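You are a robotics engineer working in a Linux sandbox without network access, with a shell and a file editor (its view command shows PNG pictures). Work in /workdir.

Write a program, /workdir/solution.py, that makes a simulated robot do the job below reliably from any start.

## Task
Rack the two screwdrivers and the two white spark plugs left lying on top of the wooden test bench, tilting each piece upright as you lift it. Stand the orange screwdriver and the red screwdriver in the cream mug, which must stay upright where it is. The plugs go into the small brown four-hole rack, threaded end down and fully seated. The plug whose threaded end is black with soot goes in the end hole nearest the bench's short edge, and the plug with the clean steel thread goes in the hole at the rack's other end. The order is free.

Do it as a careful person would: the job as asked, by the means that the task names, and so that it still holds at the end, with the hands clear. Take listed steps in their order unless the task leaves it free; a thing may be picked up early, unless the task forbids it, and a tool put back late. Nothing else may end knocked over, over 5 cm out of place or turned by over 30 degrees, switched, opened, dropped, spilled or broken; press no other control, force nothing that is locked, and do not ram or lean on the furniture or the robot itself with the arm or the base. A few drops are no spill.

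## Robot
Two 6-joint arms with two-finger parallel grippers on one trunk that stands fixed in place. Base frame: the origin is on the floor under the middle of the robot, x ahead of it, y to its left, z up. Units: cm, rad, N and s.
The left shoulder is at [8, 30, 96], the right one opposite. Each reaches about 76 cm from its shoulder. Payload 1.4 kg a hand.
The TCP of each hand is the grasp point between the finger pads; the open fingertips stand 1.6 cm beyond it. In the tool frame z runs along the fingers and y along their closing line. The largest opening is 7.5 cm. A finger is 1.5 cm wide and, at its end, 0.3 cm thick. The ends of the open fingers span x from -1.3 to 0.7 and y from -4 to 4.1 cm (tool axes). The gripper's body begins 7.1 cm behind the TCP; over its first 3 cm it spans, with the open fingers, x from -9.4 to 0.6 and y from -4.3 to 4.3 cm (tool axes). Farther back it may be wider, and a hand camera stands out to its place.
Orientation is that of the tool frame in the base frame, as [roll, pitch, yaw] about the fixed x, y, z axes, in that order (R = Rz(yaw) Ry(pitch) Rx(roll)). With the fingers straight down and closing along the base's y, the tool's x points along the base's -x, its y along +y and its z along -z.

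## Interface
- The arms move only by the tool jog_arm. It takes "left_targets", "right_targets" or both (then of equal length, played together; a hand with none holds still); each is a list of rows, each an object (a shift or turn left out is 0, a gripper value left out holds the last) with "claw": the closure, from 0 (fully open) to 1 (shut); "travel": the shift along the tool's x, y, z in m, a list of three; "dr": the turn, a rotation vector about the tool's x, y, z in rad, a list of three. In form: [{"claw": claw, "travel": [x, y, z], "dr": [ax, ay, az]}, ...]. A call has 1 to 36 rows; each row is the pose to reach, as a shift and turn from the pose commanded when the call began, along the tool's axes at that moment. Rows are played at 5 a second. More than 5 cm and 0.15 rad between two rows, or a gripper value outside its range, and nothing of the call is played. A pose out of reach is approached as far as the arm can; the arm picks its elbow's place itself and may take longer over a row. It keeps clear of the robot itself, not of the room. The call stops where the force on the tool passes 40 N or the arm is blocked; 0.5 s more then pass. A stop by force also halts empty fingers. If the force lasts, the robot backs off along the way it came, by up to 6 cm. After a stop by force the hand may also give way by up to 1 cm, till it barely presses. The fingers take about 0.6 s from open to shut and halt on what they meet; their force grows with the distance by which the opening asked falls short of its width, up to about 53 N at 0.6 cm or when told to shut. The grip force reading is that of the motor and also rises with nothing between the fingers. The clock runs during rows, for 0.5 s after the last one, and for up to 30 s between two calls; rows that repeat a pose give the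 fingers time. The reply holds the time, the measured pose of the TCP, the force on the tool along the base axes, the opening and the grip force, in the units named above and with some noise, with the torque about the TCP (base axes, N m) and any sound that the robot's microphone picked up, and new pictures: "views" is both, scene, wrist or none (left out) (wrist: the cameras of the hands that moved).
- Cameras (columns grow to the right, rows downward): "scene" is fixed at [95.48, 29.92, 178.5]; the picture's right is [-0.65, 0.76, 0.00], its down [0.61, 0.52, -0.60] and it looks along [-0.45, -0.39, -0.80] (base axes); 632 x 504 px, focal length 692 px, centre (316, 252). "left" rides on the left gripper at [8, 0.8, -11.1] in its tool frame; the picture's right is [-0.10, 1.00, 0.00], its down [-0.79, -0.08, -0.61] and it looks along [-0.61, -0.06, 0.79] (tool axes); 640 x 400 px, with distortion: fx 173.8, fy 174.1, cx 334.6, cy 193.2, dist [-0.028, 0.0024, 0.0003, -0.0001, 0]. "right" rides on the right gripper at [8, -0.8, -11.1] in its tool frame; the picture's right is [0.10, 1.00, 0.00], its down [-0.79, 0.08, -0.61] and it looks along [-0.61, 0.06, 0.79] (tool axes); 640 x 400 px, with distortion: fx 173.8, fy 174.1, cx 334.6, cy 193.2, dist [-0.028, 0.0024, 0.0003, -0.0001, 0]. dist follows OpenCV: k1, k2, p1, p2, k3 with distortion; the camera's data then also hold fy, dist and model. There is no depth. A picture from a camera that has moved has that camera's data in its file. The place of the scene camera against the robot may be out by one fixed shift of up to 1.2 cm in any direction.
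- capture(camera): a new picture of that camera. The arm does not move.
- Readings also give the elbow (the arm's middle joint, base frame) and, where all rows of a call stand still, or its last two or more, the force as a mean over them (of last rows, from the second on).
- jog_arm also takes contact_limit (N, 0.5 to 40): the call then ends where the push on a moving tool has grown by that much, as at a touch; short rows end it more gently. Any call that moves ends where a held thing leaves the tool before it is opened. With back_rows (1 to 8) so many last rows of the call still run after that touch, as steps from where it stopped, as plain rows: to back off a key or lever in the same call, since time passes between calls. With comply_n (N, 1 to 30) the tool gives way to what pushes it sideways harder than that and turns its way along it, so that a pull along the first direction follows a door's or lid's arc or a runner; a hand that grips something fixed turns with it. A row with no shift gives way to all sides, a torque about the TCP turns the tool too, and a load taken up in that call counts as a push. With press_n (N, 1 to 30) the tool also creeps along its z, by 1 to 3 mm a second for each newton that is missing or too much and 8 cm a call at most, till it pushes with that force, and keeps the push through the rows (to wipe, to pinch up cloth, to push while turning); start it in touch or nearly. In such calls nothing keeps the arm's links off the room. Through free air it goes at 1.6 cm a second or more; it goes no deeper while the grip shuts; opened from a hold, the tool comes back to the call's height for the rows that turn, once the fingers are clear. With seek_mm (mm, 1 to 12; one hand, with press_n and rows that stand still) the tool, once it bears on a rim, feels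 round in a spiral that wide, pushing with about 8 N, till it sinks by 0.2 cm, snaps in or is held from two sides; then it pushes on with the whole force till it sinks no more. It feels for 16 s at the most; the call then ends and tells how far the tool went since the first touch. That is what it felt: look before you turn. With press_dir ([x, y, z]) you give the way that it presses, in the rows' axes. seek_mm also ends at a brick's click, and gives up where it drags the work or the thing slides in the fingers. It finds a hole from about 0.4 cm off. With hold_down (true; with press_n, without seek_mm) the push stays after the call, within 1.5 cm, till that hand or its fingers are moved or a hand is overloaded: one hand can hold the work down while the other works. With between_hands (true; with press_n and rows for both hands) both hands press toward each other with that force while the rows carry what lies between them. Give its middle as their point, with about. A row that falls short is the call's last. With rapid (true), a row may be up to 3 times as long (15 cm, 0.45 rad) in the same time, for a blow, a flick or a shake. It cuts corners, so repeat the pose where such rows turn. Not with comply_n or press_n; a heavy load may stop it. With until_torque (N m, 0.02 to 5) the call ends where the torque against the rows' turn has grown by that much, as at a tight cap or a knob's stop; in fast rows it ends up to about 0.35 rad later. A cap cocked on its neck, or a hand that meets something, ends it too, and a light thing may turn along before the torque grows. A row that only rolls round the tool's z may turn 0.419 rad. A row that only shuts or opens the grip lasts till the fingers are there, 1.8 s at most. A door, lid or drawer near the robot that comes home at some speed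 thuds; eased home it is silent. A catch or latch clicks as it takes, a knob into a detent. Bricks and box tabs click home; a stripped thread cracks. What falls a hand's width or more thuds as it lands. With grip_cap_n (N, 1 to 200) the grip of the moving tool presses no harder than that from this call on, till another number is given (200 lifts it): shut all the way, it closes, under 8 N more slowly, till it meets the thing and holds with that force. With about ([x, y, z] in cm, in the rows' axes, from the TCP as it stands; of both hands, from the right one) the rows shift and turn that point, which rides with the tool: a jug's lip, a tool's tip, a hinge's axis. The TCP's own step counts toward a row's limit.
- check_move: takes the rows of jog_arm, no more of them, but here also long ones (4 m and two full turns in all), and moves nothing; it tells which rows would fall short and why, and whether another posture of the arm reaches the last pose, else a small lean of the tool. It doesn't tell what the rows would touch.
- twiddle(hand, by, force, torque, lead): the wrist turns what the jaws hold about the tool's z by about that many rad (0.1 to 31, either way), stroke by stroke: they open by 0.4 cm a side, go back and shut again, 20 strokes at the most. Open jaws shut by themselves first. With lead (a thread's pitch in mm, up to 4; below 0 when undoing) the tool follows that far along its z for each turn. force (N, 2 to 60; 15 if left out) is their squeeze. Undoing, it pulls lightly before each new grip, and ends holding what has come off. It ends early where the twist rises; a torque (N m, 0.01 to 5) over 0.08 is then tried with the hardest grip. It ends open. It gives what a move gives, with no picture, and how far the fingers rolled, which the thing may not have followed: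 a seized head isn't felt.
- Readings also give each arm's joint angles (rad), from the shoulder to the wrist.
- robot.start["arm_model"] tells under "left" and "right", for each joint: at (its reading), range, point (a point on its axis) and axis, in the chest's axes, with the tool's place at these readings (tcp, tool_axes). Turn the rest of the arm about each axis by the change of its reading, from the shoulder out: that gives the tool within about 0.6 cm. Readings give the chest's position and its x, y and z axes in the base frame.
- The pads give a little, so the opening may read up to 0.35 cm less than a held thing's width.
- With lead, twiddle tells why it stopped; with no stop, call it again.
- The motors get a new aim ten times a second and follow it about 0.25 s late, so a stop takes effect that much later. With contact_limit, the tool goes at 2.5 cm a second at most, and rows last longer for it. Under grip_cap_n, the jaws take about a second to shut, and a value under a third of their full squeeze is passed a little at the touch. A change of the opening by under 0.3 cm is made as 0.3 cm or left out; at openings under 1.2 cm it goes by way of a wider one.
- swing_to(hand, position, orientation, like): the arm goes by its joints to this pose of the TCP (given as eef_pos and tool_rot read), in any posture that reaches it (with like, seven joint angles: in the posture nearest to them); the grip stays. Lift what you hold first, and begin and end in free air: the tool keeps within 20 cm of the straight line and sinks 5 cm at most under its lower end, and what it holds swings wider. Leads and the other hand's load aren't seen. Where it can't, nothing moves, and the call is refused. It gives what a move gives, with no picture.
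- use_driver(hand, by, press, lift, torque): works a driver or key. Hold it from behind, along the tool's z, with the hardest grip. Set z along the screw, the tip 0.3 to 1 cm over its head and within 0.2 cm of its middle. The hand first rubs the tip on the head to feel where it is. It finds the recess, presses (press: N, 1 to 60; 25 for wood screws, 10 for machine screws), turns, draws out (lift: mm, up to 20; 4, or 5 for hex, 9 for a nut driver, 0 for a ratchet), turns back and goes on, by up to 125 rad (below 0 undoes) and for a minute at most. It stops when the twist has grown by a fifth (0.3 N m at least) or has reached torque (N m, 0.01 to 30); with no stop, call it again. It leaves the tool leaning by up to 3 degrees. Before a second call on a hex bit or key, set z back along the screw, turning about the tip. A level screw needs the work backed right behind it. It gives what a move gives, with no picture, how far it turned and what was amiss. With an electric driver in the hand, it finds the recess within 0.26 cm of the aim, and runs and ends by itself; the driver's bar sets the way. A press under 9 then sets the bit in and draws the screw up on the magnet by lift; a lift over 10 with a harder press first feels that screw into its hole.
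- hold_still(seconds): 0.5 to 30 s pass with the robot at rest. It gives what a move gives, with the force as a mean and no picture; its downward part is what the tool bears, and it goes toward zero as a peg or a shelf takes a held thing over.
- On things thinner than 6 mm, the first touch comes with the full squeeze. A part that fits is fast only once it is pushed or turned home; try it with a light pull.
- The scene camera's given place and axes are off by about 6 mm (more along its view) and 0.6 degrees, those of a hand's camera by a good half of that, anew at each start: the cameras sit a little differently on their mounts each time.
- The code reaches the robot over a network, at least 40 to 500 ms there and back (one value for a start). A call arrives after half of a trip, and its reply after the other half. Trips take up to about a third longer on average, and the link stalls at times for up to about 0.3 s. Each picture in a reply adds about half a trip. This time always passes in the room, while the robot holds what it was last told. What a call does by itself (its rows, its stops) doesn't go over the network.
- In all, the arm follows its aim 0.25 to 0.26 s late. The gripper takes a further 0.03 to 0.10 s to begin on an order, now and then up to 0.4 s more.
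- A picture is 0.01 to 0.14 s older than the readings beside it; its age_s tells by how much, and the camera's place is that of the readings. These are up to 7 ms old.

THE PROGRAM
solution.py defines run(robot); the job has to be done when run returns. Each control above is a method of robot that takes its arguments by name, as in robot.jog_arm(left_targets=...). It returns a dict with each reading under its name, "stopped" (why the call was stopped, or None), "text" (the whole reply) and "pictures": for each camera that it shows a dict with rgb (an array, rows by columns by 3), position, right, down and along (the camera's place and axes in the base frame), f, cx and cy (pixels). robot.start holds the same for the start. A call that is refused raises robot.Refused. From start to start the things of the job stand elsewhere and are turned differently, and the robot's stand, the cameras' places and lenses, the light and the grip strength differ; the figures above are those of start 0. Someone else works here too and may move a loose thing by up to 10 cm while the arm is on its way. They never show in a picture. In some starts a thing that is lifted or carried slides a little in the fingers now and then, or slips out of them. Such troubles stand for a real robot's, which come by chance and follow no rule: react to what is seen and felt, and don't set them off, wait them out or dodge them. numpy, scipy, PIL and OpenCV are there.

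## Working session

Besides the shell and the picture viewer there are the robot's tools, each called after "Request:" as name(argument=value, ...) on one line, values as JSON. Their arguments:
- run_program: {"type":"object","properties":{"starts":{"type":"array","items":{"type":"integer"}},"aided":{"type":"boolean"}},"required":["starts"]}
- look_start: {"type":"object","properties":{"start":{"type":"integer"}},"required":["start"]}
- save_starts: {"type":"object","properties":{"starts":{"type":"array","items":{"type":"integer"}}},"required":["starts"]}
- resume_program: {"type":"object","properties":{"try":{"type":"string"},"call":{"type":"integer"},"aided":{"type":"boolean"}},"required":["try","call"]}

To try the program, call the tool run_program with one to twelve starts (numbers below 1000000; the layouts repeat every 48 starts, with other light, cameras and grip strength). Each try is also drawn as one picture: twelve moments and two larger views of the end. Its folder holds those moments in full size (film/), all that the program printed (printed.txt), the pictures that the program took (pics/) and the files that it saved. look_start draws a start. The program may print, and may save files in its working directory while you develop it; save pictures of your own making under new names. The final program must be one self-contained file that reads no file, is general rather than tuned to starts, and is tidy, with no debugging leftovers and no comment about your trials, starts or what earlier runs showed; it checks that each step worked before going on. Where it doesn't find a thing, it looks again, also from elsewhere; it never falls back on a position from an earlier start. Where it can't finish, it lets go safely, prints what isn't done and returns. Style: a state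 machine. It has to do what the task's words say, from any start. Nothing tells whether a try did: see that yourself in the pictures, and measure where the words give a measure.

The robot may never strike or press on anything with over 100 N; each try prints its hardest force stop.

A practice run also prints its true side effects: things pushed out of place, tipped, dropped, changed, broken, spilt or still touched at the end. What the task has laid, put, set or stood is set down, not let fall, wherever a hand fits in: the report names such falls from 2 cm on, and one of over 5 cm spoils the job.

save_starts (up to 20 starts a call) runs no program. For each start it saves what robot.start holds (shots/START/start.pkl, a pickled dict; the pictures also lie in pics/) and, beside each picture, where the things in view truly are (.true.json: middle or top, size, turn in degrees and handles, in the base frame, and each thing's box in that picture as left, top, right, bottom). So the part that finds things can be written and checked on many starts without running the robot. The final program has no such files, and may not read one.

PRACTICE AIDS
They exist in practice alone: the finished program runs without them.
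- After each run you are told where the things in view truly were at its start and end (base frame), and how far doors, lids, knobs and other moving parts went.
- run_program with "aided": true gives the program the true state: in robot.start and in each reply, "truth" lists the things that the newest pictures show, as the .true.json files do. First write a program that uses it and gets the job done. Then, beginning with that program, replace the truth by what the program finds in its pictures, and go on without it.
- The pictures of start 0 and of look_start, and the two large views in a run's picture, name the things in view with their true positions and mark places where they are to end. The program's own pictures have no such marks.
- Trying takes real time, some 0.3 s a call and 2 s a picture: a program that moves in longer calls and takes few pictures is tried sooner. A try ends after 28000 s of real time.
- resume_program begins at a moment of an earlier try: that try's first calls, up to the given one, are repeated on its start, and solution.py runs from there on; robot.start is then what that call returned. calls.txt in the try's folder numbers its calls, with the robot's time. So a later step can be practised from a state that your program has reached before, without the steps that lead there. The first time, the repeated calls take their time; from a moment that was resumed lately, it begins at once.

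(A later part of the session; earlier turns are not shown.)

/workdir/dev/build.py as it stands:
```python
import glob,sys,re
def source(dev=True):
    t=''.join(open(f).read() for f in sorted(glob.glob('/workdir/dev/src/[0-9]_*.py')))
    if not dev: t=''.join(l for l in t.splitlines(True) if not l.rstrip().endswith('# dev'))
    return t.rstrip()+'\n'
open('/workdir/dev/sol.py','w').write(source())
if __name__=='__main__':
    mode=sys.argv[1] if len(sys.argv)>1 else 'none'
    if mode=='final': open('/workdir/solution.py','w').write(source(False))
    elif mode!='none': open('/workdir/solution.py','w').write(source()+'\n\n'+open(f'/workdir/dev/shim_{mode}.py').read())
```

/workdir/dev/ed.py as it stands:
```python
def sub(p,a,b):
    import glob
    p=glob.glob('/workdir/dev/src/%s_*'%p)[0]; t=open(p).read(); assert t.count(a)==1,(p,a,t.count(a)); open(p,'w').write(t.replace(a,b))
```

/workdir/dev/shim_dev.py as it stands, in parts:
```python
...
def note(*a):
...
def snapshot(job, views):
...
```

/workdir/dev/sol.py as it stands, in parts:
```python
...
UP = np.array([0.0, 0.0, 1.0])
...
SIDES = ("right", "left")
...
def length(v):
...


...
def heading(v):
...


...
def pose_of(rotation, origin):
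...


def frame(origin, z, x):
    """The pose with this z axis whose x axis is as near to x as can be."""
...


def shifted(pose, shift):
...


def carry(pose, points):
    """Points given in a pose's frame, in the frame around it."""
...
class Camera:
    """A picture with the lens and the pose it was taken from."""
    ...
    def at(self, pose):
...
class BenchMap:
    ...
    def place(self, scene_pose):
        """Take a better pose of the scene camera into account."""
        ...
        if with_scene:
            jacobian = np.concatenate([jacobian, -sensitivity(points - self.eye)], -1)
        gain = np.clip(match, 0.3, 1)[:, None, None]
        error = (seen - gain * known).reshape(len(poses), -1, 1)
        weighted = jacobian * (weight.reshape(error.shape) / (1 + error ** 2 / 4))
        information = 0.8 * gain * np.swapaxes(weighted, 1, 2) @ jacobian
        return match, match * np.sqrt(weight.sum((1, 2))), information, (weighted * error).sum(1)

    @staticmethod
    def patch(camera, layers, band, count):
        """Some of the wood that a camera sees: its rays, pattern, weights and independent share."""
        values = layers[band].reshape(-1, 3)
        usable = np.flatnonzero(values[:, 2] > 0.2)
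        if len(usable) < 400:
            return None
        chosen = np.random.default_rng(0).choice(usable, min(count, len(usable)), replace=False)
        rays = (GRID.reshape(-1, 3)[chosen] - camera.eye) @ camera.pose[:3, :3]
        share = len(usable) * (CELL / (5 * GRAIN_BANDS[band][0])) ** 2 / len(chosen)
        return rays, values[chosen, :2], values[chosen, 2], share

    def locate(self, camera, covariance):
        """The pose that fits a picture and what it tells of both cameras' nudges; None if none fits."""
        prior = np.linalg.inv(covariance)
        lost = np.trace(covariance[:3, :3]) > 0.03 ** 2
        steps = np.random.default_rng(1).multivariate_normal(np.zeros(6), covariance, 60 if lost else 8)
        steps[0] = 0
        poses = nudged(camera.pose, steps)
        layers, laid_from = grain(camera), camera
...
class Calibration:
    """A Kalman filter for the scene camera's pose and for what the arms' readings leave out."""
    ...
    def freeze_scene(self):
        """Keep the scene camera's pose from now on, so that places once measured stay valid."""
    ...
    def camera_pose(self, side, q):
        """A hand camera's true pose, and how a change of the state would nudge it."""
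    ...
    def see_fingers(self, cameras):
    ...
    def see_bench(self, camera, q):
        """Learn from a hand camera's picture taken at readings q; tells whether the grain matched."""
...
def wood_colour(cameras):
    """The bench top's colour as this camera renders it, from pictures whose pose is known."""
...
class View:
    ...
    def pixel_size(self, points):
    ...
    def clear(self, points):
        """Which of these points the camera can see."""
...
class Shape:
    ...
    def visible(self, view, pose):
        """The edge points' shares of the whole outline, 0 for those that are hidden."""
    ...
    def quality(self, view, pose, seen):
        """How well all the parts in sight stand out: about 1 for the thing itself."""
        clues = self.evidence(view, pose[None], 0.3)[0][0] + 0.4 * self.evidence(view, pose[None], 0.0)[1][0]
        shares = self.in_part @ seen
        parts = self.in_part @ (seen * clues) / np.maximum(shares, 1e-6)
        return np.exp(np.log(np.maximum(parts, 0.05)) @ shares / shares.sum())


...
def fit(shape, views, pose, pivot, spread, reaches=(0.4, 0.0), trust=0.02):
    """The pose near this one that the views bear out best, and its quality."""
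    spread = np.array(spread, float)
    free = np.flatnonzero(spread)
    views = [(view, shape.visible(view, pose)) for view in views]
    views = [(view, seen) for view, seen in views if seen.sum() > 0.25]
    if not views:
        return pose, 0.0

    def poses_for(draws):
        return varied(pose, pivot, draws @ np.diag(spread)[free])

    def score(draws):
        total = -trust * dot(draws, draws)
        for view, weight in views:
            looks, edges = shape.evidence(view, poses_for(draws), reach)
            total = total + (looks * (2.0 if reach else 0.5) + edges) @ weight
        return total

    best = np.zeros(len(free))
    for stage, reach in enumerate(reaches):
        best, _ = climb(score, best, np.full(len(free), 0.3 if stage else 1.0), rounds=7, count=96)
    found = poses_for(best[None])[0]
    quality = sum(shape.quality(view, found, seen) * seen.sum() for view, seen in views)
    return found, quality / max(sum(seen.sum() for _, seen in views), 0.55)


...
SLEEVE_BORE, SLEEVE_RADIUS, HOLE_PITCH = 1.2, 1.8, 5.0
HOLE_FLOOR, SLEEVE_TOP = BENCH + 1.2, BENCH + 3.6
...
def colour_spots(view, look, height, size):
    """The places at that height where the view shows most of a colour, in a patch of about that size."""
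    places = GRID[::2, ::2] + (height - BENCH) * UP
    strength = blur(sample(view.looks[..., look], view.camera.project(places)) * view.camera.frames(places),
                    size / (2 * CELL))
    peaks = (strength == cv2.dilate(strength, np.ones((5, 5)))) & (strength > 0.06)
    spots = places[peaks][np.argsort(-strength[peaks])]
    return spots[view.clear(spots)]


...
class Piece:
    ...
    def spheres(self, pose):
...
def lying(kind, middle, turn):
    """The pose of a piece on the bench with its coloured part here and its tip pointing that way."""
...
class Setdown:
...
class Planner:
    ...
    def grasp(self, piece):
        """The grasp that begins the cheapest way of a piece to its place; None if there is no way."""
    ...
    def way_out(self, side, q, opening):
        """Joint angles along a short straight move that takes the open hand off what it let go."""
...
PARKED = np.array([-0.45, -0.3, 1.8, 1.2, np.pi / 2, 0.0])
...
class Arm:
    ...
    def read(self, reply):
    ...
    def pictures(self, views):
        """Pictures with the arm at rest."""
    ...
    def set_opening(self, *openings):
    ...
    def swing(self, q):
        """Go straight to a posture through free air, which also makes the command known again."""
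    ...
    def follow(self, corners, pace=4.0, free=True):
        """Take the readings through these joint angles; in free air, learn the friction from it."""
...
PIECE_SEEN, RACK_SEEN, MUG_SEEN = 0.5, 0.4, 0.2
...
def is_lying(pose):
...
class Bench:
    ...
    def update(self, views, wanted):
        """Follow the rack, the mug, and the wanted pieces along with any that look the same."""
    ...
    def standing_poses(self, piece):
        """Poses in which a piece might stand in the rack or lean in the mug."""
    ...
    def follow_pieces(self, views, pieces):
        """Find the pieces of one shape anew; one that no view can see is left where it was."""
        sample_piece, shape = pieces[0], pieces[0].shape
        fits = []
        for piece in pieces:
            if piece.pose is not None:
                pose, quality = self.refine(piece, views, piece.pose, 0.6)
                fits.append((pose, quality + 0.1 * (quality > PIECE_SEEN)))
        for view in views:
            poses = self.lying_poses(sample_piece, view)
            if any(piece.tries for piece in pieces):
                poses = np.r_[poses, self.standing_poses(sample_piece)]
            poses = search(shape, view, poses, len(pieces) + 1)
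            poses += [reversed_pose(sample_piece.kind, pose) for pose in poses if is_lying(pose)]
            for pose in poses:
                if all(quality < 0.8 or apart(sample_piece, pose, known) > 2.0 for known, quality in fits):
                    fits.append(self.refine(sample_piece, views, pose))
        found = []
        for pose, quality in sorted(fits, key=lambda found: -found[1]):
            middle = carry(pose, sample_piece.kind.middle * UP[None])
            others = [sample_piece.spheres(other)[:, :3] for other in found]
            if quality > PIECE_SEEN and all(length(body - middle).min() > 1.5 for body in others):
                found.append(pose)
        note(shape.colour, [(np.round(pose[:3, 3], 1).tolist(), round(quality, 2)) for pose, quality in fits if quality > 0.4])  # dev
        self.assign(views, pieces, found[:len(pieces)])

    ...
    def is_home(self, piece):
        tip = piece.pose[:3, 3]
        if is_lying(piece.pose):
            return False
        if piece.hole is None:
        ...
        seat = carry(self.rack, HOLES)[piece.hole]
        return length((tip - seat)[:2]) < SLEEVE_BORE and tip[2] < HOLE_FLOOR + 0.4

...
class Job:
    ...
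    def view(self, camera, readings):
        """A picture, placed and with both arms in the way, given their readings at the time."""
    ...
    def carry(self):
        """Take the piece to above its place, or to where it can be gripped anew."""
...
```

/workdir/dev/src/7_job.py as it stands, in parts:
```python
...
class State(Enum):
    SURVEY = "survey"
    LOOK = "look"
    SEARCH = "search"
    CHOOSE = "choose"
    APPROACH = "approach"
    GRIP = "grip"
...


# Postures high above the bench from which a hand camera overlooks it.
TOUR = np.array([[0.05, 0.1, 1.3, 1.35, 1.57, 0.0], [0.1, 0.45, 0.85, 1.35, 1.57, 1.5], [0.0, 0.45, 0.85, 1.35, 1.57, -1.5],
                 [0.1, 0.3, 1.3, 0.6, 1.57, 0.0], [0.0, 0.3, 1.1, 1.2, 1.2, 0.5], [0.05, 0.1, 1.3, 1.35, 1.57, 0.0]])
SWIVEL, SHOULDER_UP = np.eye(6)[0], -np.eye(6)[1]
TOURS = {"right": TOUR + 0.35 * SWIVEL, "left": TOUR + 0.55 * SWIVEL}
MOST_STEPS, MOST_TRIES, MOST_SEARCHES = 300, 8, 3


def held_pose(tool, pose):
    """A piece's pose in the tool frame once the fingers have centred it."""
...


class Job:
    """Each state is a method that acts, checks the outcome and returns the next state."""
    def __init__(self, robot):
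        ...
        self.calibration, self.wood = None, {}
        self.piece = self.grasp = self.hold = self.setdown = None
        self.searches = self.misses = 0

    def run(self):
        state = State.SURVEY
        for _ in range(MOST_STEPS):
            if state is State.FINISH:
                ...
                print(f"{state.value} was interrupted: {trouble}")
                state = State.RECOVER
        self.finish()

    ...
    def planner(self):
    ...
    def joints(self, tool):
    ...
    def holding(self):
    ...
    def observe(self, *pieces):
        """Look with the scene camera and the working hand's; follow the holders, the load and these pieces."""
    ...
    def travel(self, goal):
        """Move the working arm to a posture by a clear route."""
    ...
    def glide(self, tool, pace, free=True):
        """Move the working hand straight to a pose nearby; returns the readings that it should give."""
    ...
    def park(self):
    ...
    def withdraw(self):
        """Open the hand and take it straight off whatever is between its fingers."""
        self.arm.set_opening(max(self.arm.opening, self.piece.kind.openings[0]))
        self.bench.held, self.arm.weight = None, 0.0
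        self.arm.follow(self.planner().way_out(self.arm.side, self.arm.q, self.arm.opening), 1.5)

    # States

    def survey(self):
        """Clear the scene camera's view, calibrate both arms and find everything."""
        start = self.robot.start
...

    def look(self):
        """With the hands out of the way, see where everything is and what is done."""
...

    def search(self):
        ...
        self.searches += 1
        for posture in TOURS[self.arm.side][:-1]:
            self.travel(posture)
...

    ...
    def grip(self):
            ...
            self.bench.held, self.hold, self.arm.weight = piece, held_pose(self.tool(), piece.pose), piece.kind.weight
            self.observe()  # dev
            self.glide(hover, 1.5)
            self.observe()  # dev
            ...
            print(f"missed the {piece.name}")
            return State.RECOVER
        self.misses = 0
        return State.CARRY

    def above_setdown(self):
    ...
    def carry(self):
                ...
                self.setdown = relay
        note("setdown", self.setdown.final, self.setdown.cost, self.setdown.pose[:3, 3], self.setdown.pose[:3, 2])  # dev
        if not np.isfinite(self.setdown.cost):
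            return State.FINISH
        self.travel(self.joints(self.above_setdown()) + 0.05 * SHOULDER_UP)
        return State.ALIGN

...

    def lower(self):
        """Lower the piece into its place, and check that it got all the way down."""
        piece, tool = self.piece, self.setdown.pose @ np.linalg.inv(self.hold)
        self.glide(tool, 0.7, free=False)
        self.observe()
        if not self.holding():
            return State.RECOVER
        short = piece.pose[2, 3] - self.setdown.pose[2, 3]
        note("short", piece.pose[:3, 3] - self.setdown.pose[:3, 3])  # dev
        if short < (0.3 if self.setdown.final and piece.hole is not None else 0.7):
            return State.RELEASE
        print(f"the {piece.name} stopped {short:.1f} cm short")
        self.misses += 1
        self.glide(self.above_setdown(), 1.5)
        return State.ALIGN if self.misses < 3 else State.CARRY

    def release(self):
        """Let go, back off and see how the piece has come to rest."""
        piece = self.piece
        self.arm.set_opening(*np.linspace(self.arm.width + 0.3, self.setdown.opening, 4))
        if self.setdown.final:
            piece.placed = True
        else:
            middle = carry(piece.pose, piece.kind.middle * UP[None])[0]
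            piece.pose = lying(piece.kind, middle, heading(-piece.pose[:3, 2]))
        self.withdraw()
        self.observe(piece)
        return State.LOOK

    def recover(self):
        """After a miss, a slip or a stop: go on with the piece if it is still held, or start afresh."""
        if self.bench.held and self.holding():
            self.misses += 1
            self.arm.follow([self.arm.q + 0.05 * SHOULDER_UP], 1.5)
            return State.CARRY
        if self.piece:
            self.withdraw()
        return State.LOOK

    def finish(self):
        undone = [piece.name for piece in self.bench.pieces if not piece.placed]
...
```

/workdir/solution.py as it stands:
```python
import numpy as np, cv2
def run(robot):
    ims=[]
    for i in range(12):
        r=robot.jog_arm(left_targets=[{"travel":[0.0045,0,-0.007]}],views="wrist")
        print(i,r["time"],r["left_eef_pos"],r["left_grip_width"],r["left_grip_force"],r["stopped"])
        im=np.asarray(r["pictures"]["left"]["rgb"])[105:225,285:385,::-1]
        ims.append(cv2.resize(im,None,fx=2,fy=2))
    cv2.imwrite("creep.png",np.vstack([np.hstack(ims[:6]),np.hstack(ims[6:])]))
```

```bash
cd /workdir/dev; cp -r src src_v1; cat > e1.py <<'E'
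from ed import sub
sub(3,'''        """How well all the parts in sight stand out: about 1 for the thing itself."""''',
'''        """How well all the parts stand out: about 1 for the thing itself; what is hidden counts as 0.6."""''')
sub(3,'''        return np.exp(np.log(np.maximum(parts, 0.05)) @ shares / shares.sum())''',
'''        return 0.6 * np.exp(np.log(np.maximum(parts, 0.05) / 0.6) @ shares)''')
sub(3,'''    return spots[view.clear(spots)]''','''    return spots[view.clear(spots) & (view.pixel_size(spots) < 0.26)]''')
sub(3,'''    views = [(view, shape.visible(view, pose)) for view in views]
''','''    views = [(view, shape.visible(view, pose)) for view in views if view.pixel_size(pose[:3, 3]) < 0.3]
''')
sub(6,'''    @staticmethod
    def refine(piece, views, pose, slack=1.0):
        """Fit a piece that lies or stands; heights are only trusted to two or more views."""
        deep = len(views) > 1
        if is_lying(pose):
            spread = (0.0, 0.6, 0.7, 0.1, 0.0)
        elif piece.hole is None:
            spread = (0.5, 0.5, 0.3 * deep, 0.1, 0.1)
        else:
            spread = (0.25, 0.25, 0.3 * deep, 0.08, 0.08)
        return fit(piece.shape, views, pose, piece.kind.middle, slack * np.array(spread))
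''','''    def refine(self, piece, views, pose, slack=1.0):
        """Fit a piece that lies or stands; heights are only trusted to two or more views."""
        deep = len(views) > 1
        if is_lying(pose):
            return fit(piece.shape, views, pose, piece.kind.middle, slack * np.array([0.0, 0.6, 0.7, 0.1, 0.0]))
        if piece.hole is None:
            return fit(piece.shape, views, pose, piece.kind.middle, slack * np.array([0.5, 0.5, 0.3 * deep, 0.1, 0.1]))
        seats = self.standing_poses(piece)
        seat = seats[length(seats[:, :3, 3] - pose[:3, 3]).argmin()]
        seat[2, 3] = max(pose[2, 3], HOLE_FLOOR)
        return fit(piece.shape, views, seat, SLEEVE_TOP - HOLE_FLOOR, (0.1, 0.1, 0.2 * deep, 0.1, 0.1))
''')
sub(6,'''        found = []
        for pose, quality in sorted(fits, key=lambda found: -found[1]):
            middle = carry(pose, sample_piece.kind.middle * UP[None])
            others = [sample_piece.spheres(other)[:, :3] for other in found]
            if quality > PIECE_SEEN and all(length(body - middle).min() > 1.5 for body in others):
                found.append(pose)
''','''
        def overlaps(pose, others):
            middle = carry(pose, sample_piece.kind.middle * UP[None])
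            return any(length(sample_piece.spheres(other)[:, :3] - middle).min() < 1.5 for other in others)

        known, found = [piece.pose for piece in pieces if piece.pose is not None], []
        for pose, quality in sorted(fits, key=lambda found: -found[1]):
            if quality > PIECE_SEEN and not overlaps(pose, [other for other, _ in found]):
                found.append((pose, quality + 0.3 * overlaps(pose, known)))
        found = [pose for pose, _ in sorted(found, key=lambda found: -found[1])]
''')
sub(6,'''        return length((tip - seat)[:2]) < SLEEVE_BORE and tip[2] < HOLE_FLOOR + 0.4''',
'''        return length((tip - seat)[:2]) < SLEEVE_RADIUS and tip[2] < HOLE_FLOOR + 0.4''')
E
python e1.py; cat t_bench.py
```

```text
import build,time,sys
from sol import *
import sol
sol.note=lambda *a: LOG.append(a)
from cam import truth,shot
from t_col import tpose
np.set_printoptions(suppress=True,linewidth=200,precision=2,legacy='1.25')
for s in map(int,sys.argv[1:]):
    LOG=[]
    st=shot(s); c=Camera('scene',st['pictures']['scene']); v=View(c,wood_colour([c]))
    for side in SIDES:
        tool,pts,_=chain(side,np.delete(st[side+'_joint angles'],2)); v=v.behind(np.r_[arm_spheres(tool,pts),moved_spheres(tool,finger_spheres(7.5))])
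    b=Bench(); t=time.time(); b.update([v],b.pieces); t1=time.time(); b.update([v],b.pieces); t2=time.time()
    T=truth(s); g=lambda n:[tpose(t) for t in T if t['name']==n]
    e=[None if p.pose is None else round(min(apart(p,p.pose,x) for x in g(n)),1) for p,n in zip(b.pieces,['short screwdriver']*2+['spare spark plug','fouled spark plug'])]
    print(s,e,'mug',round(length(b.rim[:2]-g('mug')[0][:2,3]),1),'%.1f %.1fs'%(t1-t,t2-t1),[[q for _,q in a[1]] for a in LOG[:6] if a[0] in(0,1,2)])
```

```bash
cd /workdir/dev; nproc; python build.py; for i in 0 1 2 3; do (OMP_NUM_THREADS=1 python t_bench.py $(seq $i 4 35) > o_$i.txt 2>&1 &) ; done; sleep 45; wait; cat o_[0-3].txt | sort -n | cut -c1-170
```

```text
2
```

```bash
cd /workdir/dev; sleep 40; pgrep -f t_bench; cat o_[0-3].txt | sort -n | cut -c1-170
```

```text
0 [1.6, 1.5, 1.5, 1.4] mug 1.5 4.0 2.1s [[1.19, 0.6, 0.6], [0.98, 0.52, 0.52], [1.15, 1.06, 0.55, 0.55, 0.71]]
1 [1.1, 1.1, 1.1, 1.3] mug 0.7 3.9 2.0s [[1.1, 0.58, 0.58], [0.65, 1.14, 0.65], [1.11, 1.04, 0.6, 0.61, 0.6]]
2 [1.4, 1.6, 1.6, 1.5] mug 1.4 4.4 1.6s [[1.16, 0.58, 0.61], [0.44, 1.04, 0.44], [1.1, 0.8, 1.15, 0.8, 0.76]]
3 [0.7, 0.3, 0.5, 0.6] mug 0.3 4.2 2.1s [[0.99, 0.55, 0.55], [0.93, 0.49, 0.5], [1.1, 0.99, 0.73, 0.55, 0.71, 1.01]]
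4 [2.1, 2.2, 2.2, 2.2] mug 2.0 4.3 1.5s [[1.11, 0.56, 0.56], [1.07, 0.53, 0.53], [0.92, 1.07, 0.89, 0.44]]
5 [1.2, 1.5, 1.2, 1.3] mug 1.2 3.2 1.1s [[0.99, 0.61, 0.61], [1.26, 0.54, 0.54], [1.21, 1.17, 0.84, 0.79, 0.7, 1.19]]
6 [0.9, 0.7, 0.7, 0.7] mug 0.6 4.0 1.6s [[1.1, 0.56, 0.56], [1.38, 0.51, 0.51], [1.07, 1.07, 0.74, 0.68, 0.74]]
7 [2.0, 2.1, 1.7, 1.6] mug 1.6 4.1 1.6s [[1.13, 0.64, 0.64], [1.12], [1.13, 1.05, 0.81, 0.63, 0.73]]
8 [1.2, 1.1, 1.3, 1.4] mug 1.1 3.4 1.9s [[1.07, 0.56, 0.56], [1.2, 0.52, 0.52], [1.25, 1.09, 0.84, 0.8]]
9 [0.3, 0.2, 0.5, 0.4] mug 0.5 3.3 1.6s [[1.11, 0.59, 0.59], [1.14, 0.78, 0.78], [1.13, 1.26, 0.83, 0.82]]
10 [0.7, 0.7, 0.6, 0.9] mug 0.3 4.1 1.9s [[1.2, 0.57, 0.57], [1.18, 0.5, 0.5], [1.1, 0.96, 0.66, 0.47, 0.76]]
11 [2.6, 2.8, 2.7, 2.6] mug 2.6 3.6 1.6s [[1.15, 0.72, 0.72], [1.25, 0.48, 0.48], [1.01, 0.9, 0.68, 0.68]]
12 [0.6, 0.5, 0.5, 0.6] mug 0.2 3.7 2.3s [[1.02, 0.55, 0.55], [0.56, 1.11, 0.56], [1.04, 1.08, 0.74, 0.73, 0.66, 1.04]]
13 [0.9, 1.0, 0.9, 1.1] mug 0.7 3.7 2.6s [[1.37, 0.64, 0.64], [0.6, 1.41, 0.6], [1.28, 1.13, 0.74, 0.66, 0.64]]
14 [1.0, 1.1, 1.3, 1.2] mug 1.0 4.2 1.7s [[0.56, 1.25, 0.56], [0.94, 1.13], [1.27, 1.2, 0.69, 0.45]]
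15 [1.6, 1.3, 1.8, 1.8] mug 1.6 3.7 2.1s [[1.04, 0.62, 0.62], [1.13, 0.56, 0.56], [1.14, 1.21, 0.57, 0.68, 0.69, 0.53]]
16 [1.9, 1.9, 1.7, 1.8] mug 1.5 4.5 2.2s [[1.22, 0.55, 0.55], [1.21, 0.52, 0.52], [1.16, 1.13, 0.72, 0.65, 0.72]]
17 [1.7, 1.6, 1.5, 1.6] mug 1.6 5.3 2.4s [[0.48, 0.82, 0.49, 0.52], [0.65, 0.45, 0.44, 0.64], [0.95, 0.96, 0.8, 0.68]]
18 [1.2, 0.8, 1.0, 0.9] mug 0.7 4.4 2.4s [[1.21, 0.52, 0.54, 1.21], [1.14, 0.49, 0.49], [1.12, 1.09, 0.79, 0.7, 0.61, 1.11]]
19 [1.9, 2.1, 1.7, 1.6] mug 1.8 3.7 2.1s [[0.52, 0.85, 0.52], [1.17, 0.46, 0.46], [0.87, 0.99, 0.78, 0.64, 0.56]]
20 [2.1, 2.5, 1.8, 1.6] mug 2.2 4.5 1.7s [[1.25, 0.71, 0.71], [1.02], [1.05, 0.93, 0.46, 0.46, 0.86]]
21 [0.8, 1.3, 1.1, 0.9] mug 1.1 2.8 0.6s [[1.35, 0.58, 0.58], [0.73, 0.57, 0.57, 0.73], [0.94, 1.1, 0.79, 0.77]]
22 [1.0, 1.0, 1.0, 0.8] mug 1.2 3.5 1.8s [[1.15, 0.59, 0.59, 1.15], [0.47, 0.85, 0.44], [0.94, 0.86, 1.02, 0.72]]
23 [2.3, 2.2, 2.2, 2.3] mug 2.3 5.4 1.3s [[1.07, 0.56, 0.56], [0.68, 1.19, 0.52], [1.08, 1.13, 0.76, 0.83, 0.77]]
24 [3.3, 3.7, 2.7, 2.9] mug 2.3 3.8 1.1s [[1.08, 0.84, 1.08], [0.61, 1.24, 0.61], [1.08, 1.03, 0.83, 0.68, 0.82]]
25 [1.0, 1.1, 0.9, 1.1] mug 0.8 3.3 1.9s [[0.56, 0.85, 0.56], [1.31, 0.49, 0.49], [1.17, 1.11, 0.69, 0.75, 0.72]]
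26 [1.6, 1.3, 1.3, 1.3] mug 1.7 4.0 2.2s [[1.18, 0.6, 0.57, 1.19], [1.27, 0.49, 0.49], [1.13, 1.24, 0.89, 0.81]]
27 [2.5, 2.7, 2.2, 2.2] mug 2.2 3.6 0.7s [[1.35, 0.82], [0.53, 1.33, 0.53], [1.16, 0.79, 1.0, 0.51, 0.8]]
28 [0.9, 0.8, 1.4, 1.0] mug 0.9 2.9 1.8s [[1.56, 0.65, 0.65], [0.8, 0.72, 1.34], [1.06, 0.93, 0.75, 0.75, 0.59]]
29 [1.0, 1.1, 0.8, 0.6] mug 1.2 3.3 1.7s [[1.34, 0.68, 0.68], [1.08, 0.55, 0.55], [1.26, 1.12, 0.81, 0.44]]
30 [0.6, 0.6, 1.1, 0.8] mug 0.5 3.4 2.4s [[0.58, 1.21, 0.58], [1.25, 0.52, 0.52], [0.99, 1.18, 0.45, 0.77, 0.71, 0.49]]
31 [3.5, 3.6, 2.8, 3.1] mug 2.4 4.1 1.6s [[0.85, 0.57, 0.57], [0.57, 1.25, 0.57], [1.13, 1.11, 0.97, 0.72, 1.13]]
32 [1.4, 1.7, 1.7, 1.9] mug 1.2 3.0 0.9s [[1.22, 0.59, 0.59], [0.45, 1.25, 0.45], [1.21, 1.13, 0.83, 0.87]]
33 [1.5, 1.6, 1.4, 1.4] mug 1.3 3.0 1.2s [[1.12, 0.57, 0.57], [1.15, 0.78, 0.67, 1.04], [1.2, 1.08, 0.72, 0.72, 0.75]]
34 [0.6, 0.8, 1.1, 0.9] mug 0.9 2.3 0.9s [[1.07, 0.55, 0.55], [0.52, 1.23, 0.52], [1.12, 1.09, 0.72, 0.71, 0.63, 1.12]]
35 [2.3, 2.4, 2.2, 2.3] mug 2.1 3.4 1.2s [[1.04, 0.52, 0.52], [1.27, 0.51, 0.51], [1.19, 1.18, 0.59, 0.53, 0.69]]
```

```bash
cd /workdir/dev; cat > e1.py <<'E'
from ed import sub
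sub(7,'''    SURVEY = "survey"
''','''    CLEAR = "clear"
    SURVEY = "survey"
''')
sub(7,'''MOST_STEPS, MOST_TRIES, MOST_SEARCHES = 300, 8, 3
''','''MOST_STEPS, MOST_TRIES, MOST_SURVEYS, MOST_SEARCHES = 400, 12, 3, 4
''')
sub(7,'''        self.piece = self.grasp = self.hold = self.setdown = None
        self.searches = self.misses = 0
''','''        self.piece = self.grasp = self.hold = self.setdown = self.origin = None
        self.surveys = self.searches = self.misses = 0
''')
sub(7,"        state = State.SURVEY\n","        state = State.CLEAR\n")
sub(7,'''                state = State.RECOVER
        self.finish()''','''                state = State.RECOVER if self.bench.rack is not None else State.CLEAR
        self.finish()''')
sub(7,'''        self.bench.held, self.arm.weight = None, 0.0
        self.arm.follow(self.planner().way_out(self.arm.side, self.arm.q, self.arm.opening), 1.5)
''','''        self.bench.held, self.arm.weight = None, 0.0
        self.arm.follow(self.planner().way_out(self.arm.side, self.arm.q, self.arm.opening), 1.5)

    def shortfall(self):
        """How far the held piece is above where it is to be let go."""
        return (self.tool() @ self.hold)[2, 3] - self.setdown.pose[2, 3]
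''')
t=open('src/7_job.py').read()
a=t.index('    def survey(self):'); b=t.index('    def look(self):')
t=t[:a]+'''    def clear(self):
        """Lift the hands and take them out of the scene camera's view."""
        self.surveys += 1
        if self.surveys > MOST_SURVEYS:
            return State.FINISH
        if self.surveys == 1:
            rows = [{"travel": [0.01 * step, 0.0, -0.03 * step]} for step in range(1, 5)]
            self.robot.jog_arm(left_targets=rows, right_targets=rows)
        for arm in self.arms.values():
            arm.swing(PARKED)
        return State.SURVEY

    def survey(self):
        """Calibrate both arms on a tour over the bench and find everything; a repeat looks from elsewhere."""
        shots = [(self.arm.pictures("scene")[0], self.readings())]
        self.calibration = Calibration(shots[0][0], {side: camera_mount(self.robot.start, side) for side in SIDES})
        matches = []
        for side, arm in self.arms.items():
            taken, tour = [], TOURS[side] + 0.1 * (self.surveys - 1) * SWIVEL
            for posture in tour:
                arm.follow([posture])
                taken.append((arm.pictures("wrist")[0], self.readings()))
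            arm.follow([tour[0], PARKED])
            self.calibration.see_fingers([camera for camera, _ in taken])
            matches.append(sum(self.calibration.see_bench(camera, readings[side]) for camera, readings in taken))
            self.wood[side] = wood_colour([camera.at(self.calibration.camera_pose(side, readings[side])[0])
                                           for camera, readings in taken])
            shots += taken
        note("matches", matches)  # dev
        if min(matches) < 2:
            return State.CLEAR
        self.calibration.freeze_scene()
        self.wood["scene"] = wood_colour([shots[0][0]])
        views = [self.view(*shot) for shot in shots[:1] + shots[2:4] + shots[7:9]]
        self.bench.update(views, self.bench.pieces)
        snapshot(self, views)  # dev
        return State.CLEAR if self.bench.rack is None else State.LOOK

'''+t[b:]
a=t.index('    def lower(self):')
t=t[:a]+'''    def lower(self):
        """Lower the piece into its place, and check that it got all the way down."""
        piece, tool = self.piece, self.setdown.pose @ np.linalg.inv(self.hold)
        for _ in range(3):
            self.glide(tool, 0.7, free=False)
            note("sunk", self.shortfall())  # dev
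            if not 0.15 < self.shortfall() < 1.5:
                break
            tool = shifted(tool, -(self.shortfall() + 0.1) * UP)
        self.observe()
        if not self.holding():
            return State.RECOVER
        short = self.shortfall()
        note("short", piece.pose[:3, 3] - self.setdown.pose[:3, 3])  # dev
        if short < (0.35 if self.setdown.final and piece.hole is not None else 0.7) or self.misses > 5:
            return State.RELEASE
        print(f"the {piece.name} stopped {short:.1f} cm short")
        self.misses += 1
        self.glide(self.above_setdown(), 1.5)
        return State.ALIGN if self.misses < 3 else State.CARRY

    def release(self):
        """Let go, back off and see how the piece has come to rest."""
        piece = self.piece
        self.arm.set_opening(*np.linspace(self.arm.width + 0.3, self.setdown.opening, 4))
        piece.placed = self.setdown.final
        if is_lying(piece.pose):
            middle = carry(piece.pose, piece.kind.middle * UP[None])[0]
            piece.pose = lying(piece.kind, middle, heading(-piece.pose[:3, 2]))
        self.withdraw()
        self.observe(piece)
        return State.LOOK

    def recover(self):
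        """After a miss, a slip or a stop: go on with the piece if it is still held, or start afresh."""
        if self.bench.held and self.holding():
            self.misses += 1
            self.arm.follow([self.arm.q + 0.05 * SHOULDER_UP], 1.5)
            return State.CARRY if self.misses < 9 else State.FINISH
        if self.bench.held:
            self.piece.pose = None
        if self.piece:
            self.withdraw()
        return State.LOOK

    def finish(self):
        """Put back what is still in the hand, take the hand away and tell what is not done."""
        try:
            if self.bench.held:
                self.setdown = self.origin
                self.travel(self.joints(self.above_setdown()))
                self.glide(self.setdown.pose @ np.linalg.inv(self.hold), 0.7, free=False)
                self.withdraw()
            if self.bench.rack is not None:
                self.park()
        except (Stopped, self.robot.Refused) as trouble:
            print(f"finish was interrupted: {trouble}")
            self.robot.jog_arm(**{self.arm.side + "_targets": [{"claw": 0.0}] * 3})
        undone = [piece.name for piece in self.bench.pieces if not piece.placed]
        print("Not done: " + ", ".join(undone) if undone else "All four pieces are in place.")


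def run(robot):
    Job(robot).run()
'''
open('src/7_job.py','w').write(t)
sub(7,'''TOUR = np.array([[0.05, 0.1, 1.3, 1.35, 1.57, 0.0], [0.1, 0.45, 0.85, 1.35, 1.57, 1.5], [0.0, 0.45, 0.85, 1.35, 1.57, -1.5],
                 [0.1, 0.3, 1.3, 0.6, 1.57, 0.0], [0.0, 0.3, 1.1, 1.2, 1.2, 0.5], [0.05, 0.1, 1.3, 1.35, 1.57, 0.0]])''',
'''TOUR = np.array([[0.05, 0.1, 1.3, 1.35, 1.57, 0.0], [0.1, 0.45, 0.85, 1.35, 1.57, 1.5],
                 [0.0, 0.45, 0.85, 1.35, 1.57, -1.5], [0.1, 0.3, 1.3, 0.6, 1.57, 0.0], [0.0, 0.3, 1.1, 1.2, 1.2, 0.5]])''')
sub(7,"TOURS[self.arm.side][:-1]:","TOURS[self.arm.side]:")
sub(7,'''def held_pose(tool, pose):''','''def camera_mount(start, side):
    """A hand camera's stated pose in the tool frame."""
    turn = Rotation.from_euler("xyz", start[side + "_tool_rot"]).as_matrix()
    return np.linalg.inv(pose_of(turn, np.array(start[side + "_eef_pos"]))) @ Camera(side, start["pictures"][side]).pose


def held_pose(tool, pose):''')
sub(7,'''            self.observe()  # dev
            self.glide(hover, 1.5)''','''            self.origin = Setdown(0.0, self.tool() @ self.hold, (hover - tool)[:3, 3], self.grasp.opening, False)
            self.misses = 0
            self.observe()  # dev
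            self.glide(hover, 1.5)''')
sub(7,'''            return State.RECOVER
        self.misses = 0
        return State.CARRY''','''            return State.RECOVER
        return State.CARRY''')
sub(7,'''        note("setdown", self.setdown.final, self.setdown.cost, self.setdown.pose[:3, 3], self.setdown.pose[:3, 2])  # dev
        if not np.isfinite(self.setdown.cost):
            return State.FINISH
''','''        if not np.isfinite(self.setdown.cost) or self.misses > 4:
            self.setdown = self.origin
        note("setdown", self.setdown.final, self.setdown.cost, self.setdown.pose[:3, 3], self.setdown.pose[:3, 2])  # dev
''')
E
python e1.py; python build.py dev
```

```text
(no output)
```

Request:
run_program(starts=[5,6,7,8,9,10], aided=true)

```text
start 5: the program ran to its end; ended at 363 s after 137 calls; force stops 0; side effects: none; picture: runs/009_start5/film.png
truly, at the start (base frame, cm): spare spark plug middle [57.0, -21.0, 87.0], turned 1.0 degrees; fourth plug rack hole top [64.5, -3.0, 87.2], turned 0.0 degrees; short screwdriver middle [49.6, -26.5, 87.3], turned 88.0 degrees; mug middle [82.8, -17.5, 90.7], turned 66.0 degrees; short screwdriver middle [56.6, -39.5, 87.3], turned 118.0 degrees; fouled spark plug middle [45.0, -19.1, 87.0], turned 0.0 degrees; first plug rack hole top [49.5, -3.0, 87.2], turned 0.0 degrees; plug tester blast button middle [51.0, 17.2, 91.2], slid to -0.0 (shut 0.0, open 0.5); plug tester power switch middle [59.0, 15.9, 90.0], turned to -0.0 degrees (shut 0.0, open 50.0); plug tester spark button middle [67.0, 17.2, 91.2], slid to -0.0 (shut 0.0, open 0.5)
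truly, at the end (base frame, cm): spare spark plug middle [64.5, -2.9, 91.3], turned 105.0 degrees; fourth plug rack hole top [64.5, -3.0, 87.2], turned 0.0 degrees; short screwdriver middle [80.9, -19.1, 94.2], turned 93.0 degrees; mug middle [82.8, -17.5, 90.7], turned 66.0 degrees; short screwdriver middle [56.6, -39.5, 87.3], turned 118.0 degrees; fouled spark plug middle [49.6, -3.1, 91.3], turned 90.0 degrees; first plug rack hole top [49.5, -3.0, 87.2], turned 0.0 degrees; plug tester blast button middle [51.0, 17.2, 91.2], slid to -0.0 (shut 0.0, open 0.5); plug tester power switch middle [59.0, 15.9, 90.0], turned to -0.0 degrees (shut 0.0, open 50.0)
truly, parts that move: plug tester blast button slides from 0 (shut) to 5 (open) mm: -0 at the start, -0 to -0 on the way, -0 at the end; plug tester power switch turns from 0 (shut) to 50 (open) degrees: -0 at the start, -0 to -0 on the way, -0 at the end; plug tester spark button slides from 0 (shut) to 5 (open) mm: -0 at the start, -0 to -0 on the way, -0 at the end; lamp tester circuit dial turns from 0 (shut) to 135 (open) degrees: 0 at the start, 0 to 0 on the way, 0 at the end; lamp tester power switch turns from 0 (shut) to 50 (open) degrees: -0 at the start, -0 to -0 on the way, -0 at the end
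Not done: red screwdriver

start 6: the program ran to its end; ended at 784 s after 325 calls; force stops 0; side effects: none; picture: runs/009_start6/film.png
truly, at the start (base frame, cm): spare spark plug middle [57.0, -1.0, 87.0], turned 1.0 degrees; fourth plug rack hole top [64.5, 17.0, 87.2], turned 0.0 degrees; short screwdriver middle [49.6, -6.5, 87.3], turned 88.0 degrees; mug middle [77.2, -12.8, 90.7], turned 98.0 degrees; short screwdriver middle [55.7, -13.1, 87.3], turned 92.0 degrees; fouled spark plug middle [45.0, 0.9, 87.0], turned 0.0 degrees; first plug rack hole top [49.5, 17.0, 87.2], turned 0.0 degrees; plug tester blast button middle [51.0, 37.2, 91.2], slid to -0.0 (shut 0.0, open 0.5); plug tester power switch middle [59.0, 35.9, 90.0], turned to -0.0 degrees (shut 0.0, open 50.0); plug tester spark button middle [67.0, 37.2, 91.2], slid to -0.0 (shut 0.0, open 0.5); hitch ball middle [72.0, 28.0, 91.4], turned 0.0 degrees; test bench spark plug drawer middle [70.0, -3.7, 73.8], slid to 0.0 (shut 0.0, open 35.9)
truly, at the end (base frame, cm): spare spark plug middle [64.6, 17.0, 91.3], turned 162.0 degrees; fourth plug rack hole top [64.5, 17.0, 87.2], turned 0.0 degrees; short screwdriver middle [76.6, -14.6, 94.2], turned 75.0 degrees; mug middle [77.4, -12.9, 90.7], turned 99.0 degrees; short screwdriver middle [78.5, -12.8, 94.9], turned 99.0 degrees; fouled spark plug middle [49.7, 17.0, 91.3], turned 103.0 degrees; first plug rack hole top [49.5, 17.0, 87.2], turned 0.0 degrees; plug tester blast button middle [51.0, 37.2, 91.2], slid to -0.0 (shut 0.0, open 0.5); plug tester power switch middle [59.0, 35.9, 90.0], turned to -0.0 degrees (shut 0.0, open 50.0); plug tester spark button middle [67.0, 37.2, 91.2], slid to -0.0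 (shut 0.0, open 0.5)
truly, parts that move: plug tester blast button slides from 0 (shut) to 5 (open) mm: -0 at the start, -0 to -0 on the way, -0 at the end; plug tester power switch turns from 0 (shut) to 50 (open) degrees: -0 at the start, -0 to -0 on the way, -0 at the end; plug tester spark button slides from 0 (shut) to 5 (open) mm: -0 at the start, -0 to -0 on the way, -0 at the end; test bench spark plug drawer slides from 0 (shut) to 359 (open) mm: 0 at the start, 0 to 0 on the way, 0 at the end; test bench lamp drawer slides from 0 (shut) to 359 (open) mm: 0 at the start, 0 to 0 on the way, 0 at the end; lamp tester power switch turns from 0 (shut) to 50 (open) degrees: -0 at the start, -0 to -0 on the way, -0 at the end; lamp tester circuit dial turns from 0 (shut) to 135 (open) degrees: 0 at the start, 0 to 0 on the way, 0 at the end
the red screwdriver stopped 1.9 cm short
the red screwdriver stopped 1.5 cm short
grip was interrupted: stopped in row 7 (left hand): the held thing left the tool; the commanded pose is now the measured one
the sooty plug stopped 1.6 cm short
the sooty plug stopped 1.6 cm short
the sooty plug stopped 1.6 cm short
the sooty plug stopped 1.5 cm short
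the sooty plug stopped 1.6 cm short
the sooty plug stopped 1.7 cm short
All four pieces are in place.

start 7: the program ran to its end; ended at 487 s after 212 calls; force stops 0; side effects: none; picture: runs/009_start7/film.png
truly, at the start (base frame, cm): spare spark plug middle [57.0, -1.0, 87.0], turned 1.0 degrees; fourth plug rack hole top [64.5, 17.0, 87.2], turned 0.0 degrees; short screwdriver middle [49.6, -6.5, 87.3], turned 88.0 degrees; mug middle [69.2, 1.5, 90.7], turned 168.0 degrees; short screwdriver middle [57.2, -17.7, 87.3], turned -21.0 degrees; fouled spark plug middle [45.0, 0.9, 87.0], turned 0.0 degrees; first plug rack hole top [49.5, 17.0, 87.2], turned 0.0 degrees; plug tester blast button middle [51.0, 37.2, 91.2], slid to -0.0 (shut 0.0, open 0.5); plug tester power switch middle [59.0, 35.9, 90.0], turned to -0.0 degrees (shut 0.0, open 50.0); plug tester spark button middle [67.0, 37.2, 91.2], slid to -0.0 (shut 0.0, open 0.5); hitch ball middle [72.0, 28.0, 91.4], turned 0.0 degrees; test bench spark plug drawer middle [70.0, -3.7, 73.8], slid to 0.0 (shut 0.0, open 35.9)
truly, at the end (base frame, cm): spare spark plug middle [64.3, 16.8, 91.3], turned 46.0 degrees; fourth plug rack hole top [64.5, 17.0, 87.2], turned 0.0 degrees; short screwdriver middle [72.4, 2.3, 94.5], turned 57.0 degrees; mug middle [69.3, 1.5, 90.7], turned 168.0 degrees; short screwdriver middle [70.4, -0.1, 94.2], turned 139.0 degrees; fouled spark plug middle [49.7, 16.9, 91.3], turned 134.0 degrees; first plug rack hole top [49.5, 17.0, 87.2], turned 0.0 degrees; plug tester blast button middle [51.0, 37.2, 91.2], slid to -0.0 (shut 0.0, open 0.5); plug tester power switch middle [59.0, 35.9, 90.0], turned to -0.0 degrees (shut 0.0, open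 50.0); plug tester spark button middle [67.0, 37.2, 91.2], slid to -0.0 (shut 0.0, open 0.5)
truly, parts that move: plug tester blast button slides from 0 (shut) to 5 (open) mm: -0 at the start, -0 to -0 on the way, -0 at the end; plug tester power switch turns from 0 (shut) to 50 (open) degrees: -0 at the start, -0 to -0 on the way, -0 at the end; plug tester spark button slides from 0 (shut) to 5 (open) mm: -0 at the start, -0 to -0 on the way, -0 at the end; test bench spark plug drawer slides from 0 (shut) to 359 (open) mm: 0 at the start, 0 to 0 on the way, 0 at the end; lamp tester power switch turns from 0 (shut) to 50 (open) degrees: -0 at the start, -0 to -0 on the way, -0 at the end; lamp tester circuit dial turns from 0 (shut) to 135 (open) degrees: 0 at the start, 0 to 0 on the way, 0 at the end
All four pieces are in place.

start 8: the program ran to its end; ended at 1119 s after 506 calls; force stops 0; side effects: none; picture: runs/009_start8/film.png
truly, at the start (base frame, cm): spare spark plug middle [62.0, -1.0, 87.0], turned 1.0 degrees; fourth plug rack hole top [69.5, 17.0, 87.2], turned 0.0 degrees; short screwdriver middle [54.6, -6.5, 87.3], turned 88.0 degrees; mug middle [76.0, -0.5, 90.7], turned 69.0 degrees; short screwdriver middle [56.9, -17.9, 87.3], turned 91.0 degrees; fouled spark plug middle [50.0, 0.9, 87.0], turned 0.0 degrees; first plug rack hole top [54.5, 17.0, 87.2], turned 0.0 degrees; plug tester blast button middle [56.0, 37.2, 91.2], slid to -0.0 (shut 0.0, open 0.5); plug tester power switch middle [64.0, 35.9, 90.0], turned to -0.0 degrees (shut 0.0, open 50.0); plug tester spark button middle [72.0, 37.2, 91.2], slid to -0.0 (shut 0.0, open 0.5); hitch ball middle [77.0, 28.0, 91.4], turned 0.0 degrees
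truly, at the end (base frame, cm): spare spark plug middle [74.7, 17.3, 90.1], turned 18.0 degrees; fourth plug rack hole top [69.5, 17.0, 87.2], turned 0.0 degrees; short screwdriver middle [73.7, -2.7, 95.1], turned 28.0 degrees; mug middle [76.2, -0.4, 90.7], turned 69.0 degrees; short screwdriver middle [71.8, -7.4, 87.3], turned 33.0 degrees; fouled spark plug middle [59.6, 17.2, 91.3], turned 81.0 degrees; first plug rack hole top [54.5, 17.0, 87.2], turned 0.0 degrees; plug tester blast button middle [56.0, 37.2, 91.2], slid to -0.0 (shut 0.0, open 0.5); plug tester power switch middle [64.0, 35.9, 90.0], turned to -0.0 degrees (shut 0.0, open 50.0)
truly, parts that move: plug tester blast button slides from 0 (shut) to 5 (open) mm: -0 at the start, -0 to -0 on the way, -0 at the end; plug tester power switch turns from 0 (shut) to 50 (open) degrees: -0 at the start, -0 to -0 on the way, -0 at the end; plug tester spark button slides from 0 (shut) to 5 (open) mm: -0 at the start, -0 to -0 on the way, -0 at the end; test bench spark plug drawer slides from 0 (shut) to 359 (open) mm: 0 at the start, 0 to 0 on the way, 0 at the end; test bench lamp drawer slides from 0 (shut) to 359 (open) mm: 0 at the start, 0 to 0 on the way, 0 at the end; lamp tester power switch turns from 0 (shut) to 50 (open) degrees: -0 at the start, -0 to -0 on the way, -0 at the end; lamp tester circuit dial turns from 0 (shut) to 135 (open) degrees: 0 at the start, 0 to 0 on the way, 0 at the end
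carry was interrupted: stopped in row 16 (right hand): the held thing left the tool; the commanded pose is now the measured one
carry was interrupted: stopped in row 8 (right hand): the held thing left the tool; the commanded pose is now the measured one
the sooty plug stopped 2.6 cm short
the sooty plug stopped 2.7 cm short
the sooty plug stopped 2.9 cm short
lower was interrupted: stopped in row 5 (right hand): the held thing left the tool; the commanded pose is now the measured one
carry was interrupted: stopped in row 13 (right hand): the held thing left the tool; the commanded pose is now the measured one
the sooty plug stopped 2.8 cm short
the sooty plug stopped 2.7 cm short
the sooty plug stopped 2.5 cm short
carry was interrupted: stopped in row 8 (right hand): the held thing left the tool; the commanded pose is now the measured one
the sooty plug stopped 2.5 cm short
the sooty plug stopped 2.2 cm short
the sooty plug stopped 2.1 cm short
carry was interrupted: stopped in row 25 (right hand): the held thing left the tool; the commanded pose is now the measured one
carry was interrupted: stopped in row 19 (left hand): the held thing left the tool; the commanded pose is now the measured one
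the sooty plug stopped 1.1 cm short
the sooty plug stopped 1.0 cm short
the sooty plug stopped 1.0 cm short
the sooty plug stopped 0.4 cm short
Not done: red screwdriver

start 9: the program ran to its end; ended at 491 s after 214 calls; force stops 0; side effects: none; picture: runs/009_start9/film.png
truly, at the start (base frame, cm): spare spark plug middle [57.0, -1.0, 87.0], turned 1.0 degrees; fourth plug rack hole top [64.5, 17.0, 87.2], turned 0.0 degrees; short screwdriver middle [49.6, -6.5, 87.3], turned 88.0 degrees; mug middle [74.6, -6.0, 90.7], turned 155.0 degrees; short screwdriver middle [53.5, -18.6, 87.3], turned 84.0 degrees; fouled spark plug middle [45.0, 0.9, 87.0], turned 0.0 degrees; first plug rack hole top [49.5, 17.0, 87.2], turned 0.0 degrees; plug tester blast button middle [51.0, 37.2, 91.2], slid to -0.0 (shut 0.0, open 0.5); plug tester power switch middle [59.0, 35.9, 90.0], turned to -0.0 degrees (shut 0.0, open 50.0); plug tester spark button middle [67.0, 37.2, 91.2], slid to -0.0 (shut 0.0, open 0.5); hitch ball middle [72.0, 28.0, 91.4], turned 0.0 degrees; test bench spark plug drawer middle [70.0, -3.7, 73.8], slid to 0.0 (shut 0.0, open 35.9)
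truly, at the end (base frame, cm): spare spark plug middle [64.5, 16.8, 91.3], turned 45.0 degrees; fourth plug rack hole top [64.5, 17.0, 87.2], turned 0.0 degrees; short screwdriver middle [76.8, -5.0, 94.9], turned 104.0 degrees; mug middle [74.6, -6.1, 90.7], turned 152.0 degrees; short screwdriver middle [74.8, -6.9, 94.2], turned 71.0 degrees; fouled spark plug middle [49.5, 17.1, 91.3], turned 126.0 degrees; first plug rack hole top [49.5, 17.0, 87.2], turned 0.0 degrees; plug tester blast button middle [51.0, 37.2, 91.2], slid to -0.0 (shut 0.0, open 0.5); plug tester power switch middle [59.0, 35.9, 90.0], turned to -0.0 degrees (shut 0.0, open 50.0); plug tester spark button middle [67.0, 37.2, 91.2], slid to -0.0 (shut 0.0, open 0.5)
truly, parts that move: plug tester blast button slides from 0 (shut) to 5 (open) mm: -0 at the start, -0 to -0 on the way, -0 at the end; plug tester power switch turns from 0 (shut) to 50 (open) degrees: -0 at the start, -0 to -0 on the way, -0 at the end; plug tester spark button slides from 0 (shut) to 5 (open) mm: -0 at the start, -0 to -0 on the way, -0 at the end; test bench spark plug drawer slides from 0 (shut) to 359 (open) mm: 0 at the start, 0 to 0 on the way, 0 at the end; lamp tester power switch turns from 0 (shut) to 50 (open) degrees: -0 at the start, -0 to -0 on the way, -0 at the end; lamp tester circuit dial turns from 0 (shut) to 135 (open) degrees: 0 at the start, 0 to 0 on the way, 0 at the end
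the sooty plug stopped 0.6 cm short
All four pieces are in place.

start 10: the program ran to its end; ended at 454 s after 189 calls; force stops 0; side effects: none; picture: runs/009_start10/film.png
truly, at the start (base frame, cm): spare spark plug middle [57.0, -6.0, 87.0], turned 1.0 degrees; fourth plug rack hole top [64.5, 12.0, 87.2], turned 0.0 degrees; short screwdriver middle [49.6, -11.5, 87.3], turned 88.0 degrees; mug middle [70.7, -21.3, 90.7], turned 155.0 degrees; short screwdriver middle [52.5, -20.0, 87.3], turned 90.0 degrees; fouled spark plug middle [45.0, -4.1, 87.0], turned 0.0 degrees; first plug rack hole top [49.5, 12.0, 87.2], turned 0.0 degrees; plug tester power switch middle [59.0, 30.9, 90.0], turned to -0.0 degrees (shut 0.0, open 50.0); plug tester spark button middle [67.0, 32.2, 91.2], slid to -0.0 (shut 0.0, open 0.5); test bench spark plug drawer middle [70.0, -8.7, 73.8], slid to 0.0 (shut 0.0, open 35.9); hitch ball middle [72.0, 23.0, 91.4], turned 0.0 degrees; test bench lamp drawer middle [70.0, -8.7, 63.3], slid to 0.0 (shut 0.0, open 35.9)
truly, at the end (base frame, cm): spare spark plug middle [64.5, 12.0, 91.3], turned 54.0 degrees; fourth plug rack hole top [64.5, 12.0, 87.2], turned 0.0 degrees; short screwdriver middle [73.5, -21.9, 94.2], turned 47.0 degrees; mug middle [70.7, -21.3, 90.7], turned 155.0 degrees; short screwdriver middle [70.4, -21.9, 94.8], turned 92.0 degrees; fouled spark plug middle [49.6, 12.2, 91.3], turned 98.0 degrees; first plug rack hole top [49.5, 12.0, 87.2], turned 0.0 degrees; plug tester blast button middle [51.0, 32.2, 91.2], slid to -0.0 (shut 0.0, open 0.5); plug tester power switch middle [59.0, 30.9, 90.0], turned to -0.0 degrees (shut 0.0, open 50.0); plug tester spark button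 middle [67.0, 32.2, 91.2], slid to -0.0 (shut 0.0, open 0.5)
truly, parts that move: plug tester power switch turns from 0 (shut) to 50 (open) degrees: -0 at the start, -0 to -0 on the way, -0 at the end; plug tester spark button slides from 0 (shut) to 5 (open) mm: -0 at the start, -0 to -0 on the way, -0 at the end; test bench spark plug drawer slides from 0 (shut) to 359 (open) mm: 0 at the start, 0 to 0 on the way, 0 at the end; test bench lamp drawer slides from 0 (shut) to 359 (open) mm: 0 at the start, 0 to 0 on the way, 0 at the end; plug tester blast button slides from 0 (shut) to 5 (open) mm: -0 at the start, -0 to -0 on the way, -0 at the end; lamp tester circuit dial turns from 0 (shut) to 135 (open) degrees: 0 at the start, 0 to 0 on the way, 0 at the end; lamp tester power switch turns from 0 (shut) to 50 (open) degrees: -0 at the start, -0 to -0 on the way, -0 at the end
All four pieces are in place.
```

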